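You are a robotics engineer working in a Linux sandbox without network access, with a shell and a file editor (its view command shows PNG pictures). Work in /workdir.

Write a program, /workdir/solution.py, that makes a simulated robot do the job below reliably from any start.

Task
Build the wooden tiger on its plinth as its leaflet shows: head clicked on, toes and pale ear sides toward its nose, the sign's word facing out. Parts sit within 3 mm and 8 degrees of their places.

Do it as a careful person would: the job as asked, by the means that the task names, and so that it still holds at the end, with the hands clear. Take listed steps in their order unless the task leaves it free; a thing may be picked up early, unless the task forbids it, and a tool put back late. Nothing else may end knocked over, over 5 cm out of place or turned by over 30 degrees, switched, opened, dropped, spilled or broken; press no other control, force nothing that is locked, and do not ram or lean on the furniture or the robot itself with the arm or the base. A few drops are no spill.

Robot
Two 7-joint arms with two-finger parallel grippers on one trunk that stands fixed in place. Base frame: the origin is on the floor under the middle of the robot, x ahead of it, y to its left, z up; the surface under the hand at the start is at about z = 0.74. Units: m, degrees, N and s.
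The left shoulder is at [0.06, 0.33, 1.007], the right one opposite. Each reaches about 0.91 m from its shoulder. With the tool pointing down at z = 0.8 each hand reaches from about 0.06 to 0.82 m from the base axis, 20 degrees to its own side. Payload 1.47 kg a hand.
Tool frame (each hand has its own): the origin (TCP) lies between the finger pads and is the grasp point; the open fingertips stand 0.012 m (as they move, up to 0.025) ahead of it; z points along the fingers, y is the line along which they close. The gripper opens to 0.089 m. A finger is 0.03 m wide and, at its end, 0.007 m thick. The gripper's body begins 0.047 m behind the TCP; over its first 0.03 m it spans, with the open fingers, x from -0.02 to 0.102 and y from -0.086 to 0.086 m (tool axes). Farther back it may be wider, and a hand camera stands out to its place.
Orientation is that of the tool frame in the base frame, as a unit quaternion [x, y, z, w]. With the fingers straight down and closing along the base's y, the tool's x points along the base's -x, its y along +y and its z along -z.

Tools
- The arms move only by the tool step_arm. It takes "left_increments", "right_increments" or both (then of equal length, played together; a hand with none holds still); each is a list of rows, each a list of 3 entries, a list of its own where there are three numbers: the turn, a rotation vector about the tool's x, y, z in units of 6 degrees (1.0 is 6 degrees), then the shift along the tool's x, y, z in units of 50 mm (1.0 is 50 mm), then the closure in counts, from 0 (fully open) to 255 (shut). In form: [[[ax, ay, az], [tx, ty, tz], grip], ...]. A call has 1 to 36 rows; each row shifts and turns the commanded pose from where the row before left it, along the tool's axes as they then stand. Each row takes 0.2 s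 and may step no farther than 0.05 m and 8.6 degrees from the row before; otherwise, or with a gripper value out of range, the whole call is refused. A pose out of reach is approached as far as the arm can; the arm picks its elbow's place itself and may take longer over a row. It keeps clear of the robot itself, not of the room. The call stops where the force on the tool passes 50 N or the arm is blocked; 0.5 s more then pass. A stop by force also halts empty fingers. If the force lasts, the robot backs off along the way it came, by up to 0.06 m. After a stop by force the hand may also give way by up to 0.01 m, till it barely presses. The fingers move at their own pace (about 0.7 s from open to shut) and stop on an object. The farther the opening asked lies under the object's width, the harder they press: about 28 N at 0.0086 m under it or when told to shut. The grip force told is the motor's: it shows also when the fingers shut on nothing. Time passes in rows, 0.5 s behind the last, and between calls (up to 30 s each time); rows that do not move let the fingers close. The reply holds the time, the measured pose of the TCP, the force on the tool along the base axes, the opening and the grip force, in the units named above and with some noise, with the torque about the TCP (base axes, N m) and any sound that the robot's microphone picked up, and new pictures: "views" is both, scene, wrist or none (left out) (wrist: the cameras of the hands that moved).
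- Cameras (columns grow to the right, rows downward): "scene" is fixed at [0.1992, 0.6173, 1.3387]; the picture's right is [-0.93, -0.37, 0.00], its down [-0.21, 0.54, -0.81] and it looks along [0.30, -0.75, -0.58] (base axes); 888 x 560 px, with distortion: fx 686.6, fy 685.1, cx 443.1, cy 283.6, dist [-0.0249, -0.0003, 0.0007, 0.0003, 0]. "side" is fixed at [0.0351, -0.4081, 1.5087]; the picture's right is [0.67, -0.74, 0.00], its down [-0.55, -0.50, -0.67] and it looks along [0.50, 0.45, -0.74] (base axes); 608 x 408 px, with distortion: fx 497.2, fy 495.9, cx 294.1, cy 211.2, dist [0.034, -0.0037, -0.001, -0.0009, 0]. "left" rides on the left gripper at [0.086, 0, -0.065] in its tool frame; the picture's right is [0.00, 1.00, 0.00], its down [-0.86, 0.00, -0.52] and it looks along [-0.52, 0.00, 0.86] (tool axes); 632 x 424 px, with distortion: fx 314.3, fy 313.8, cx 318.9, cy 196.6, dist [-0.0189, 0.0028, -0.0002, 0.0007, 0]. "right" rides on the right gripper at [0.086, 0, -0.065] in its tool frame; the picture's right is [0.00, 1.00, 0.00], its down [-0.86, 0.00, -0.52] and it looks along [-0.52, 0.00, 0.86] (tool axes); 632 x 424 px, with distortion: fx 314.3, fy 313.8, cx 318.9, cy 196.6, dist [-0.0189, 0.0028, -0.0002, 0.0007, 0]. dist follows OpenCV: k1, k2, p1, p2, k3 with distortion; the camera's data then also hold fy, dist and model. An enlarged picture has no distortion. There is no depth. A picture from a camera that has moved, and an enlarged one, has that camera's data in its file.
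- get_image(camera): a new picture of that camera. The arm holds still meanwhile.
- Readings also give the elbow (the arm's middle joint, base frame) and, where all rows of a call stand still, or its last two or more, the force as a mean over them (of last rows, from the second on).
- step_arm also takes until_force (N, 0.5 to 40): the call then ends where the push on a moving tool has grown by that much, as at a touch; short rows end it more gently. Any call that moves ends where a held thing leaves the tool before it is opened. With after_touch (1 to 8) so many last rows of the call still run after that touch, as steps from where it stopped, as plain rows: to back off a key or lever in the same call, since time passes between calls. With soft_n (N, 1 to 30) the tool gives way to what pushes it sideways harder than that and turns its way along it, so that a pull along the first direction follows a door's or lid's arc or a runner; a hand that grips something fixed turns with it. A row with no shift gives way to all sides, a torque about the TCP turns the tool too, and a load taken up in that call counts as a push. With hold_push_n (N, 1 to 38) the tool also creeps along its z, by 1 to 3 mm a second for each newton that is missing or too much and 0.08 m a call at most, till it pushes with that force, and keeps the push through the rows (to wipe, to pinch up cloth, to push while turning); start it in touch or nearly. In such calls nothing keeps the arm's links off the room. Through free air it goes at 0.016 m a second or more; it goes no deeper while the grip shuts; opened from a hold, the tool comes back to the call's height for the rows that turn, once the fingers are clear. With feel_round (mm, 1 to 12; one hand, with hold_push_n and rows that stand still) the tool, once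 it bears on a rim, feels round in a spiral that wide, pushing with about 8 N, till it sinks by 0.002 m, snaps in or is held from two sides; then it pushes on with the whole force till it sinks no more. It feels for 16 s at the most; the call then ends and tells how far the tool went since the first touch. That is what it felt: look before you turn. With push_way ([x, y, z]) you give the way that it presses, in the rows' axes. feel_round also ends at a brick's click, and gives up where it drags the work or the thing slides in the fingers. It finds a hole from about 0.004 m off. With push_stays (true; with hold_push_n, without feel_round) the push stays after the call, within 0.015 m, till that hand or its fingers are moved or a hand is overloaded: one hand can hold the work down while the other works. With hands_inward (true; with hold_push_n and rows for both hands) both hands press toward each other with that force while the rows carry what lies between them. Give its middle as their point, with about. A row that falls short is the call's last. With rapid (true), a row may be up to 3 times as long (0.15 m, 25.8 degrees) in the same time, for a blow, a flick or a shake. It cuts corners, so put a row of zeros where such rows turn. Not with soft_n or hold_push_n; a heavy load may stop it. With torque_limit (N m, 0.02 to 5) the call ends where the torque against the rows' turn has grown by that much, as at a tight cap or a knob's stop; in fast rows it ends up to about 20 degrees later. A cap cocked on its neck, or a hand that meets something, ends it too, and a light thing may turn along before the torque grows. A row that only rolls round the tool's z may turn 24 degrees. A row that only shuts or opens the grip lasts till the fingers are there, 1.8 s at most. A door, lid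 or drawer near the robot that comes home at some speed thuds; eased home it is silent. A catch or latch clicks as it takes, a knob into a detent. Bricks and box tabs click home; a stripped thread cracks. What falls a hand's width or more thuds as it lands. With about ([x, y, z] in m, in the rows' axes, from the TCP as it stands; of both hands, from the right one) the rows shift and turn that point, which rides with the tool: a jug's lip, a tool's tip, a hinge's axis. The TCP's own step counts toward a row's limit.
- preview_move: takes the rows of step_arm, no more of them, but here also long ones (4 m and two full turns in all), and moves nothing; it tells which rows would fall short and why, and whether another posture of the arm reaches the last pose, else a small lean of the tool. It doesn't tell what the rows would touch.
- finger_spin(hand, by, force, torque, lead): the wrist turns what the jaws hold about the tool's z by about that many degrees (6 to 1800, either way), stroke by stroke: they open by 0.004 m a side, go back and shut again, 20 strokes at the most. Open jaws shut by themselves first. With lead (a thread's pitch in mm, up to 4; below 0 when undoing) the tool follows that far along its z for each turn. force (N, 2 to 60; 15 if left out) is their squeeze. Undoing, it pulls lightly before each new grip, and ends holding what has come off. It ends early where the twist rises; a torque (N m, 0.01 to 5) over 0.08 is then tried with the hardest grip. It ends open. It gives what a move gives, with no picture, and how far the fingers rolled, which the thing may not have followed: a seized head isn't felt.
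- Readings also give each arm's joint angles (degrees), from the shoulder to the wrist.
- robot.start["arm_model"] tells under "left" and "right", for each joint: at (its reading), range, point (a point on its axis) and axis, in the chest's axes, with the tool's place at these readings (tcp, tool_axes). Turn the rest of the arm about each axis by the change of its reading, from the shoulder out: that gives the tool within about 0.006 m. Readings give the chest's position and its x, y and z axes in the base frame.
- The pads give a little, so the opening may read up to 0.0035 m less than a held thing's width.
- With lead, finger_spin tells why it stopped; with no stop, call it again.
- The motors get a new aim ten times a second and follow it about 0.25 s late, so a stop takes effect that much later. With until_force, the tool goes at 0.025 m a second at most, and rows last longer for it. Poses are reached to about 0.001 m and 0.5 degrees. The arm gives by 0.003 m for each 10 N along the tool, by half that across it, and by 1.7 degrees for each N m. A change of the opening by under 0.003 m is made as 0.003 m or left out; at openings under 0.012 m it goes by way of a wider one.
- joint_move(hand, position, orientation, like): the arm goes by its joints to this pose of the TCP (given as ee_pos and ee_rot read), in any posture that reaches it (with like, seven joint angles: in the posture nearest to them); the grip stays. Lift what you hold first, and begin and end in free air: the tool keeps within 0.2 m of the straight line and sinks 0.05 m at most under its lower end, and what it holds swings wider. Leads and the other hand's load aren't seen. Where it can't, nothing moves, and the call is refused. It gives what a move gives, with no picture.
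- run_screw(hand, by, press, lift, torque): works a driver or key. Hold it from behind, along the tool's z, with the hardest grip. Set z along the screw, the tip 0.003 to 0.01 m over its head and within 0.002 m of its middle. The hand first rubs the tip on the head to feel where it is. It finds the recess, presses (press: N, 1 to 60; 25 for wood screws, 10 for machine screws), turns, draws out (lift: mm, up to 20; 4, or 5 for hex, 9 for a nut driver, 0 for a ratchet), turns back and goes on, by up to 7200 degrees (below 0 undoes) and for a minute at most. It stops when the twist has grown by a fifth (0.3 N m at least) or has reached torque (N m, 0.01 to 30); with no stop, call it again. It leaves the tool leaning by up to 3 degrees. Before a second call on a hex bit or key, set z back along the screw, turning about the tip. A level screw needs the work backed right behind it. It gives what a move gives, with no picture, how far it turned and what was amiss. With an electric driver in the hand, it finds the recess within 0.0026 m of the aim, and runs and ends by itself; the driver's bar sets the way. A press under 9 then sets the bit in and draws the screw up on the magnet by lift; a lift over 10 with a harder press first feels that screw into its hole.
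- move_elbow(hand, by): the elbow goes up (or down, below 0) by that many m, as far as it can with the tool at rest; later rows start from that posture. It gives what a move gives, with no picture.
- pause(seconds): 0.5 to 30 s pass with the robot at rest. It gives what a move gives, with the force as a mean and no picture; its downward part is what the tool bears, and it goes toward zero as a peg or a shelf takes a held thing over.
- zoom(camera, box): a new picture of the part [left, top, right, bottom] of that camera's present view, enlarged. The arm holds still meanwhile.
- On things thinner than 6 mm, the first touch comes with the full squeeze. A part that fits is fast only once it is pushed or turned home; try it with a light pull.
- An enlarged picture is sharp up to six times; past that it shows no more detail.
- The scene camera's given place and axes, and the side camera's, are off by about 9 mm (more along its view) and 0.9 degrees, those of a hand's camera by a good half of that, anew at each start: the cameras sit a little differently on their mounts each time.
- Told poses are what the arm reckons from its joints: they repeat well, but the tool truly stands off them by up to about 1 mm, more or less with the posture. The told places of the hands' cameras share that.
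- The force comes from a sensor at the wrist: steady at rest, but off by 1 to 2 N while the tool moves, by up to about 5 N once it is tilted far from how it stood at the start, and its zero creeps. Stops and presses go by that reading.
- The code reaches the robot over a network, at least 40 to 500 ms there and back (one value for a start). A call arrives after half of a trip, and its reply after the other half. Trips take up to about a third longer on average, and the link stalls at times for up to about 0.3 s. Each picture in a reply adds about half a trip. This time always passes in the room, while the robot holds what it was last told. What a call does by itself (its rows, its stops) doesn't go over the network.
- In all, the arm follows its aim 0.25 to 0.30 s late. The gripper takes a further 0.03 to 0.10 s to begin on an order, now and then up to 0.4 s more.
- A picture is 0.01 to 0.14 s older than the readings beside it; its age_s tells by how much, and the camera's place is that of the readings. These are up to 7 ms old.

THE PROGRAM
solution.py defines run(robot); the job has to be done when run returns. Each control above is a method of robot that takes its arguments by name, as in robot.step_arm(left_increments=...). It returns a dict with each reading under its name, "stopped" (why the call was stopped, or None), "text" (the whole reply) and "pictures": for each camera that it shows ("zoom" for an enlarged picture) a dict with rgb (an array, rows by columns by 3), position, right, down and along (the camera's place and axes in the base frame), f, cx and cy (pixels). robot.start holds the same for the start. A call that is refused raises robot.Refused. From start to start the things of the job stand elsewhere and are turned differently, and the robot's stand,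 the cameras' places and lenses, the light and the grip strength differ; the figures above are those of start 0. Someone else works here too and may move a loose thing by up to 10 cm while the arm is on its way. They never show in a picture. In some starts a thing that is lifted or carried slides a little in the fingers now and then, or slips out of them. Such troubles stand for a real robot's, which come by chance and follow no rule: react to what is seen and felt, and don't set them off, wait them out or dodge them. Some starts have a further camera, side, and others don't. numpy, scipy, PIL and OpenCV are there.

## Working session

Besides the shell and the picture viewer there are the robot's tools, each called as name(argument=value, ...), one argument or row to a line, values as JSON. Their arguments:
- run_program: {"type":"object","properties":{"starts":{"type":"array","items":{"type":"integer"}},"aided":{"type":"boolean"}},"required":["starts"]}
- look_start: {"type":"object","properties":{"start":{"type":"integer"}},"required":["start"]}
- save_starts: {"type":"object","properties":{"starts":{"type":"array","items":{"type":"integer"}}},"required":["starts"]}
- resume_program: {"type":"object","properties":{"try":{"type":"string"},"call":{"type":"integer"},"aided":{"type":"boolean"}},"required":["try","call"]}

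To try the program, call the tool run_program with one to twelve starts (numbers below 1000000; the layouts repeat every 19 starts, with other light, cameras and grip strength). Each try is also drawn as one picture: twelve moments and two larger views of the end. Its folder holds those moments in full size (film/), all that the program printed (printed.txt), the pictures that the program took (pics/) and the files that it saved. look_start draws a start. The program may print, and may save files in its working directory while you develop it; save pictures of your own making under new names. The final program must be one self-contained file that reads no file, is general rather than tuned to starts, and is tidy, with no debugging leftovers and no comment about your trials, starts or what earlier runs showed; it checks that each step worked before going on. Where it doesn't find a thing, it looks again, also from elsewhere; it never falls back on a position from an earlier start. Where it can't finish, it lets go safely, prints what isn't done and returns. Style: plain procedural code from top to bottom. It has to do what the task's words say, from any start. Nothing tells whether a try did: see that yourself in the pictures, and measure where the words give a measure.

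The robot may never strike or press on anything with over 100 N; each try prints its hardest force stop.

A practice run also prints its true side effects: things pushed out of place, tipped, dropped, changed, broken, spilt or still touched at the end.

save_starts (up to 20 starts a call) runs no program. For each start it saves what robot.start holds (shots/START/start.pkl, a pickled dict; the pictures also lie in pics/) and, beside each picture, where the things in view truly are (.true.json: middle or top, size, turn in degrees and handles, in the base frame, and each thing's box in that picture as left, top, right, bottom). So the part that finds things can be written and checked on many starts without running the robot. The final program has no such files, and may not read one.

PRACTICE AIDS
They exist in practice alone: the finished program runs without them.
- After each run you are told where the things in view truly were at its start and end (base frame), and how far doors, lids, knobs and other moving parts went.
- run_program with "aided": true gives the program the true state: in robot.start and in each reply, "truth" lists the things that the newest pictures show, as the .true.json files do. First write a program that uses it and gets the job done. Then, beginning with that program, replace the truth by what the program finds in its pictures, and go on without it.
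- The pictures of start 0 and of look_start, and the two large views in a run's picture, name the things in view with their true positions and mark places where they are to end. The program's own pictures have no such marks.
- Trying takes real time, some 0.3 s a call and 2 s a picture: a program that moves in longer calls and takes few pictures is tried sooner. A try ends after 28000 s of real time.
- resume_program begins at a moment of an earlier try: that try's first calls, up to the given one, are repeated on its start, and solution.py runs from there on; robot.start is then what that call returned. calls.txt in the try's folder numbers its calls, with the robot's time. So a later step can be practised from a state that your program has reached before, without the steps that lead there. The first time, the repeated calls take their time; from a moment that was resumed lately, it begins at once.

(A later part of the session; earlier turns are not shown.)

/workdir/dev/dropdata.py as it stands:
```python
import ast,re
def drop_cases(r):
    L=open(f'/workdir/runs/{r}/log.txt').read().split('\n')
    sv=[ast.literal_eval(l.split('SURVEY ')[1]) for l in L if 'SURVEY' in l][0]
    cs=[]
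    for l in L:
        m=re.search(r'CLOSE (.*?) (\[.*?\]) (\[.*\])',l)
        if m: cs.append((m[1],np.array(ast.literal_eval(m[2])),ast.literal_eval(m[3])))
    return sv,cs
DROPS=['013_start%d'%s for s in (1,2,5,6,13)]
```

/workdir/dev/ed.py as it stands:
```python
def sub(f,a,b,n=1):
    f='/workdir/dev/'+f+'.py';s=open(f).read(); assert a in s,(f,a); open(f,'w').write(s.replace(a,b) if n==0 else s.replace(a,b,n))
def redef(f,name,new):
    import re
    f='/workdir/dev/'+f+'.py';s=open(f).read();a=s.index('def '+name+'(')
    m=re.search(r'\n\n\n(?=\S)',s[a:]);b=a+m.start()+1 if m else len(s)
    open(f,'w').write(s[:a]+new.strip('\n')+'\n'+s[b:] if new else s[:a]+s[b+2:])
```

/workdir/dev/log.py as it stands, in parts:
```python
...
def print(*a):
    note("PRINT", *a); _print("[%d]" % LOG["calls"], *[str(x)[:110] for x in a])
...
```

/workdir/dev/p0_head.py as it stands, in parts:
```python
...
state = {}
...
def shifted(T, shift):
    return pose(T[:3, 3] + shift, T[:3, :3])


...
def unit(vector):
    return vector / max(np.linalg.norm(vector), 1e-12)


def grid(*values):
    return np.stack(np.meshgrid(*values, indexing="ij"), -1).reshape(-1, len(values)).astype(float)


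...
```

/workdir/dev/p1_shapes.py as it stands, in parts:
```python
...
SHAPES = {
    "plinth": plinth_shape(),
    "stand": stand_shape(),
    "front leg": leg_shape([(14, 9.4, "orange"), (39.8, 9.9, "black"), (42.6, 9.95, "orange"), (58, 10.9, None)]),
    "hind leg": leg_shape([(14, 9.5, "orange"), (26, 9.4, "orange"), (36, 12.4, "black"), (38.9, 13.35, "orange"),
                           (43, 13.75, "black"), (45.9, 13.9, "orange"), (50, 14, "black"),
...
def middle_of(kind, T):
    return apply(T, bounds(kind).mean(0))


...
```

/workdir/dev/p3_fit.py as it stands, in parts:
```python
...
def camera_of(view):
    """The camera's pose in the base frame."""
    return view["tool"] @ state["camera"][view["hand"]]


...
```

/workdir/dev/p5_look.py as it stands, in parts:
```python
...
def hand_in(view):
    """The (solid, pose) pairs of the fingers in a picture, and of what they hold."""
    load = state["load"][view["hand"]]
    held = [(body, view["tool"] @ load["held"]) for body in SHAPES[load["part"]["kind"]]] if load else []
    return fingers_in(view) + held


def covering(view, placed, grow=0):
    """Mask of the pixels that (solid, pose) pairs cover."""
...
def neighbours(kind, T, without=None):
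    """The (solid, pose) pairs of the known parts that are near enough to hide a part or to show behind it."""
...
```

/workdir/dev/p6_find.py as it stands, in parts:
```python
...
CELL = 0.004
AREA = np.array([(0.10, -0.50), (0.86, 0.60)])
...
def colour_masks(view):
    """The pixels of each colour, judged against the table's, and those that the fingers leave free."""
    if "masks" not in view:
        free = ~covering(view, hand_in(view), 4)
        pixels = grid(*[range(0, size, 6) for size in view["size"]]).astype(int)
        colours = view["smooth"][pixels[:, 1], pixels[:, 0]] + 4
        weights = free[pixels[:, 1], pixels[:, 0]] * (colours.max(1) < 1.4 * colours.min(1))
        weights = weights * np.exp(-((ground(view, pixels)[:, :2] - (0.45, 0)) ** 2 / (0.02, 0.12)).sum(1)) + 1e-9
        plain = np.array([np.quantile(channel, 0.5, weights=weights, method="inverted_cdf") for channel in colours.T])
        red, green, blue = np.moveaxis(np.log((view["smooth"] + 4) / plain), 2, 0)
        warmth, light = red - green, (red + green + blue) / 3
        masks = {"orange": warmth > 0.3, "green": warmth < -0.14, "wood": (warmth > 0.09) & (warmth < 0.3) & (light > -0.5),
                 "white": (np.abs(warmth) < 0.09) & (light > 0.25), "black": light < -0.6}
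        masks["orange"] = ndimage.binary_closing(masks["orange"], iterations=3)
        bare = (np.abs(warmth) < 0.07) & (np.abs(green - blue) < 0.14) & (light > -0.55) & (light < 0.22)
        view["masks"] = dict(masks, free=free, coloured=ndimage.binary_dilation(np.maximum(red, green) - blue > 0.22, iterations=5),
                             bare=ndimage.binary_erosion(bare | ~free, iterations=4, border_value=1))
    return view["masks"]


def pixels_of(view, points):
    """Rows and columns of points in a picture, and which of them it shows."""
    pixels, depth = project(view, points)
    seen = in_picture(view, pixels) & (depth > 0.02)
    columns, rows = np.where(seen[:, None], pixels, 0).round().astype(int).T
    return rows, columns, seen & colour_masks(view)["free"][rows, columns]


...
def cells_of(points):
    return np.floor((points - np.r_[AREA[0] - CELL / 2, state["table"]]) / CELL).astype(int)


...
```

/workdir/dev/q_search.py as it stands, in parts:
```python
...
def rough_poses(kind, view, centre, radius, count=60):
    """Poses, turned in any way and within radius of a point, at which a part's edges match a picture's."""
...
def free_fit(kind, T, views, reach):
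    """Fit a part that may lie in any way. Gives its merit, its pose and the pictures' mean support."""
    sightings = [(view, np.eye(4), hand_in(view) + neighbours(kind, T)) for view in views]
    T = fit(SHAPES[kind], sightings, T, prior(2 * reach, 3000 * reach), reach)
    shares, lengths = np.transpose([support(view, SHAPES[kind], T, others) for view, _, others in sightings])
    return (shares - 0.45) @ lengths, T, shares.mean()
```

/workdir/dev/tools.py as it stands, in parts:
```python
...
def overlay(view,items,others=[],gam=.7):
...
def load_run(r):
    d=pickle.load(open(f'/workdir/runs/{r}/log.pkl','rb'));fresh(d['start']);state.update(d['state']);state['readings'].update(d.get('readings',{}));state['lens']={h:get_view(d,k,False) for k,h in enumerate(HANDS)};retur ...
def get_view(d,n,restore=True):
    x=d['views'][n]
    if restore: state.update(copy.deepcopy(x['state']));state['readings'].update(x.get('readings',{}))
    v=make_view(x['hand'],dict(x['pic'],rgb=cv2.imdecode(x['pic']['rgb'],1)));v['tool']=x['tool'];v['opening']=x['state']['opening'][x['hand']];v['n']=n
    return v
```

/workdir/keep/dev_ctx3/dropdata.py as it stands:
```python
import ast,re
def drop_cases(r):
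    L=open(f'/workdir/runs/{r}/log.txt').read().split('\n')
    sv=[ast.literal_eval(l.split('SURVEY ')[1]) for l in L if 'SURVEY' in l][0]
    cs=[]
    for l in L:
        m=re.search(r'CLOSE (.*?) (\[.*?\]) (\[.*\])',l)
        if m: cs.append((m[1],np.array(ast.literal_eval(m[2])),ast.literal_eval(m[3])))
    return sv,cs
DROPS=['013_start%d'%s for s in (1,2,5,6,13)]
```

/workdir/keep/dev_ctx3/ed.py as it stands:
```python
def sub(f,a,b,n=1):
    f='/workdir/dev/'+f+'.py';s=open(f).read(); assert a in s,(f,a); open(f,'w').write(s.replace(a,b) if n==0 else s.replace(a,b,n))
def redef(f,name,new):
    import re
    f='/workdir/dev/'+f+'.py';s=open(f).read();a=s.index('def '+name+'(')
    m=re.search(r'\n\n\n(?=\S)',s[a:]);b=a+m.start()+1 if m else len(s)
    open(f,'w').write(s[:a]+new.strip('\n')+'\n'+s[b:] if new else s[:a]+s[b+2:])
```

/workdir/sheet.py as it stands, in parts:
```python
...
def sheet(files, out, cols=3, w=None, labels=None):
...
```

View /workdir/pics/b.png

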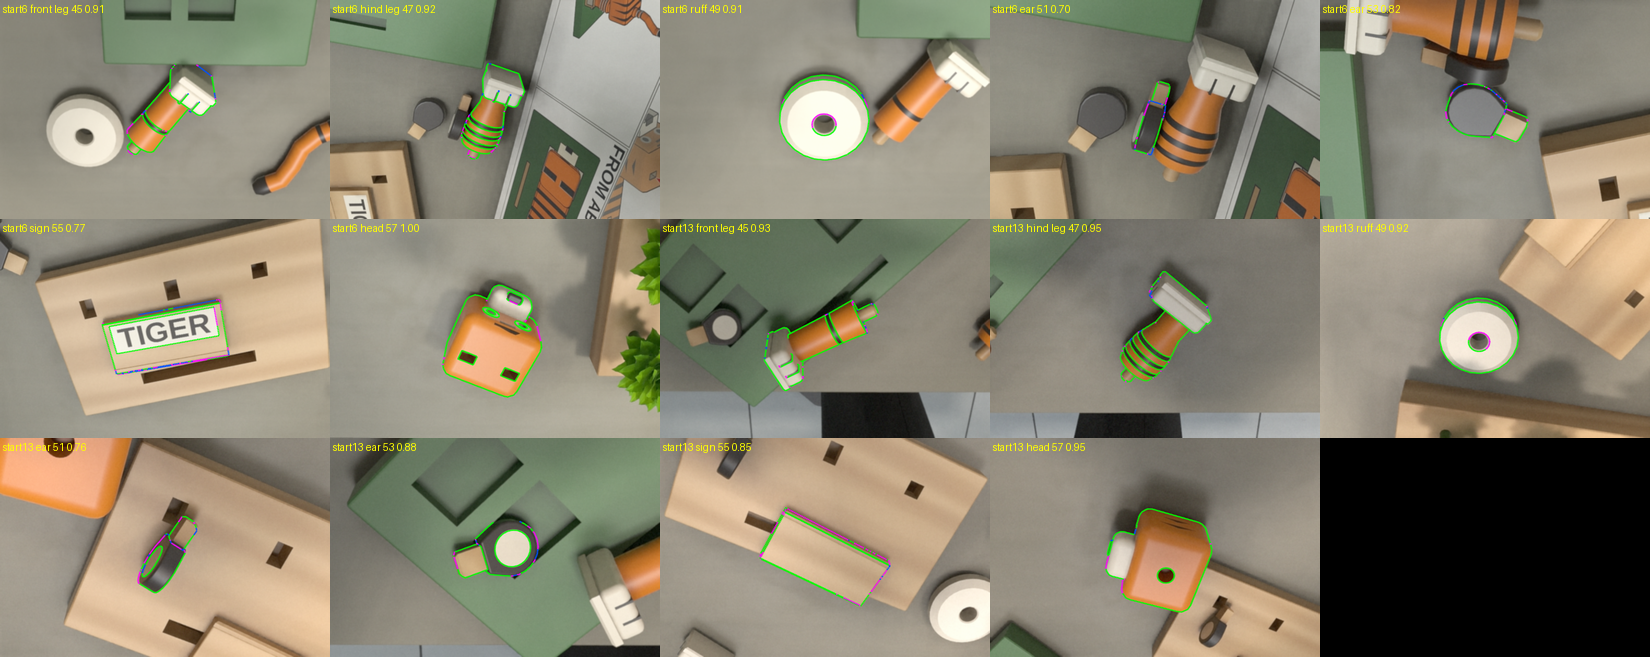

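```bash
cd /workdir/dev && cat >> q_search.py <<'EOF'


def best_pose(kind, guesses, views):
    """The pose and support of the guess from the first picture that all pictures bear out best."""
    origin = camera_of(views[0])[:3, 3]
    guesses = [shifted(T, unit(middle_of(kind, T) - origin) * depth) for T in guesses for depth in (-0.008, 0, 0.008)]
    for reach, kept in ((0.004, 10), (0.002, 3), (0.001, 1)):
        fits = sorted((free_fit(kind, T, views, reach) for T in guesses), key=lambda found: -found[0])[:kept]
        guesses = [T for _, T, _ in fits]
    return fits[0][1:]


def strange_map(views):
    """For each cell of the table, how well the pictures agree on something there that is not a known part."""
    axes = [np.arange(low, high, CELL) for low, high in AREA.T] + [state["table"] + np.arange(0.004, 0.05, CELL)]
    points, votes, count = grid(*axes), 0, 0
    known = [(body, part["pose"]) for part in state["parts"] if part["pose"] is not None for body in SHAPES[part["kind"]]]
    for view in views:
        masks = colour_masks(view)
        usual = masks["plain"] | covering(view, [pair for pair in known if pair[0]["colour"] not in ("green", "wood", "pocket")], 2)
        for colour in ("green", "wood"):
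            usual |= masks[colour] & covering(view, [pair for pair in known if pair[0]["colour"] == colour], 2)
        rows, columns, seen = pixels_of(view, points)
        votes, count = votes + (seen & ~usual[rows, columns]), count + seen
    volume = ((votes / np.maximum(count, 2)) ** 2).reshape([len(axis) for axis in axes])
    return ndimage.gaussian_filter(volume, 1.0)
EOF
PYTHONPATH=. python - <<'EOF'
from ed import *
sub('p6_find','dict(masks, free=free, coloured','dict(masks, free=free, plain=bare, coloured')
EOF
cat > t_search.py <<'EOF'
exec(open('/workdir/dev/env.py').read());exec(open('/workdir/dev/dropdata.py').read());exec(open('/workdir/dev/q_search.py').read())
ims=[];lab=[];rng=np.random.default_rng(0)
for r in [DROPS[int(a)] for a in sys.argv[2:]]:
    d=load_run(r);sv,cs=drop_cases(r)
    for kind,c,ns in cs:
        if len(ns)<2 or kind not in('ear','sign'): continue
        V=[get_view(d,n) for n in ns];t0=time.time()
        cen=c+rng.uniform(-.012,.012,3)
        P=rough_poses(kind,V[0],cen,.03);t1=time.time()
        F=[free_fit(kind,T,V[:1],.003)+(i,) for i,T in enumerate(P)];F.sort(key=lambda f:-f[0])
        T,s=best_pose(kind,[f[1] for f in F[:10]],V);t2=time.time()
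        print(r,kind,ns,'%.0f %.0f'%(t1-t0,t2-t1),'%.2f'%s,np.round((middle_of(kind,T)-c)*1e3,1),T[2,:3],flush=True)
        for v in V: ims.append(overlay(v,[(SHAPES[kind],T)],hand_in(v)+neighbours(kind,T)));lab.append('%s %s %d %.2f'%(r[4:],kind,ns[0],s))
sheet(ims,'/workdir/pics/%s.png'%sys.argv[1],6,300,lab)
EOF
export OMP_NUM_THREADS=1 OPENBLAS_NUM_THREADS=1; (python t_search.py a 0 1 2 > /tmp/a.txt 2>&1 & python t_search.py b 3 4 > /tmp/b.txt 2>&1; wait); sed 's/np.float64//g' /tmp/a.txt /tmp/b.txt
cat > t_strange.py <<'EOF'
exec(open('/workdir/dev/env.py').read());exec(open('/workdir/dev/dropdata.py').read());exec(open('/workdir/dev/q_search.py').read())
ims=[]
for r in DROPS:
    d=load_run(r);sv,cs=drop_cases(r)
    V=[get_view(d,n) for n in sv];t=time.time();M=strange_map(V);print(time.time()-t)
    m=M.max(2);im=cv2.applyColorMap((m*255).astype('u1'),cv2.COLORMAP_JET)[:,:,::-1];im=cv2.resize(im,None,fx=2,fy=2)
    for kind,c,ns in cs:
        x,y,z=cells_of(c);cv2.circle(im,(int(2*y),int(2*x)),14,(255,255,255),1);print(r,kind,'%.2f'%m[x-4:x+5,y-4:y+5].max())
    ims.append(im[::-1,::-1].copy())
sheet(ims,'/workdir/pics/c.png',3,550,DROPS)
EOF
python t_strange.py | tr '\n' ';' | sed 's/013_start//g'
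```

```text
013_start1 ear [51, 52] 1 2 0.90 [ 1.2 -1.  -0.8] [-1.   -0.04  0.01]
013_start1 ear [53, 54] 1 2 0.84 [ 0.1 -0.1 -0.5] [ 0.02 -0.    1.  ]
013_start1 sign [55, 56] 1 4 0.73 [0.8 0.1 1.4] [-0.    0.99  0.17]
013_start2 ear [51, 52] 1 3 0.82 [-1.   0.8 -1.3] [ 1.   -0.   -0.01]
013_start2 ear [53, 54] 1 2 0.70 [-1.1 -0.1 -1.4] [0.   0.96 0.26]
013_start2 sign [55, 56] 1 5 0.80 [-0.4  0.6 -0.1] [0.01 1.   0.05]
013_start5 ear [53, 54] 1 2 0.97 [0.5 1.4 0.4] [-1.    0.03 -0.01]
013_start5 ear [55, 56] 1 3 0.69 [ 0.5 -1.1  0.5] [-0.74 -0.36 -0.56]
013_start5 sign [57, 58] 1 5 0.94 [ 0.1  1.2 -0.8] [-0.01 -1.   -0.  ]
013_start6 ear [51, 52] 1 2 0.70 [-24.3  -9.3  -6.7] [ 0.99  0.05 -0.12]
013_start6 ear [53, 54] 1 2 0.70 [ 0.6 -0.3 -0.9] [ 1.   -0.07 -0.02]
013_start6 sign [55, 56] 1 4 0.81 [ 0.8  0.1 -0.5] [ 0.01 -1.    0.04]
013_start13 ear [51, 52] 1 2 0.74 [-0.3 -0.2 -1.5] [-0.03  0.97  0.23]
013_start13 ear [53, 54] 1 2 0.72 [ 0.1  0.5 -0.6] [-0.91 -0.26 -0.33]
013_start13 sign [55, 56] 1 4 0.81 [-1.   0.1 -2. ] [0.01 1.   0.03]
0.4463529586791992;1 front leg 1.00;1 hind leg 1.00;1 ruff 0.99;1 ear 0.76;1 ear 0.53;1 sign 1.00;1 head 1.00;0.41043567657470703;2 front leg 1.00;2 hind leg 1.00;2 ruff 0.97;2 ear 0.90;2 ear 0.60;2 sign 0.05;2 head 1.00;0.42077112197875977;5 front leg 1.00;5 hind leg 1.00;5 hind leg 1.00;5 ruff 0.97;5 ear 0.68;5 ear 0.29;5 sign 0.63;5 head 0.49;0.40244197845458984;6 front leg 1.00;6 hind leg 1.00;6 ruff 0.96;6 ear 1.00;6 ear 0.74;6 sign 0.78;6 head 1.00;0.4001884460449219;13 front leg 1.00;13 hind leg 1.00;13 ruff 0.98;13 ear 0.55;13 ear 0.78;13 sign 0.09;13 head 1.00;
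```

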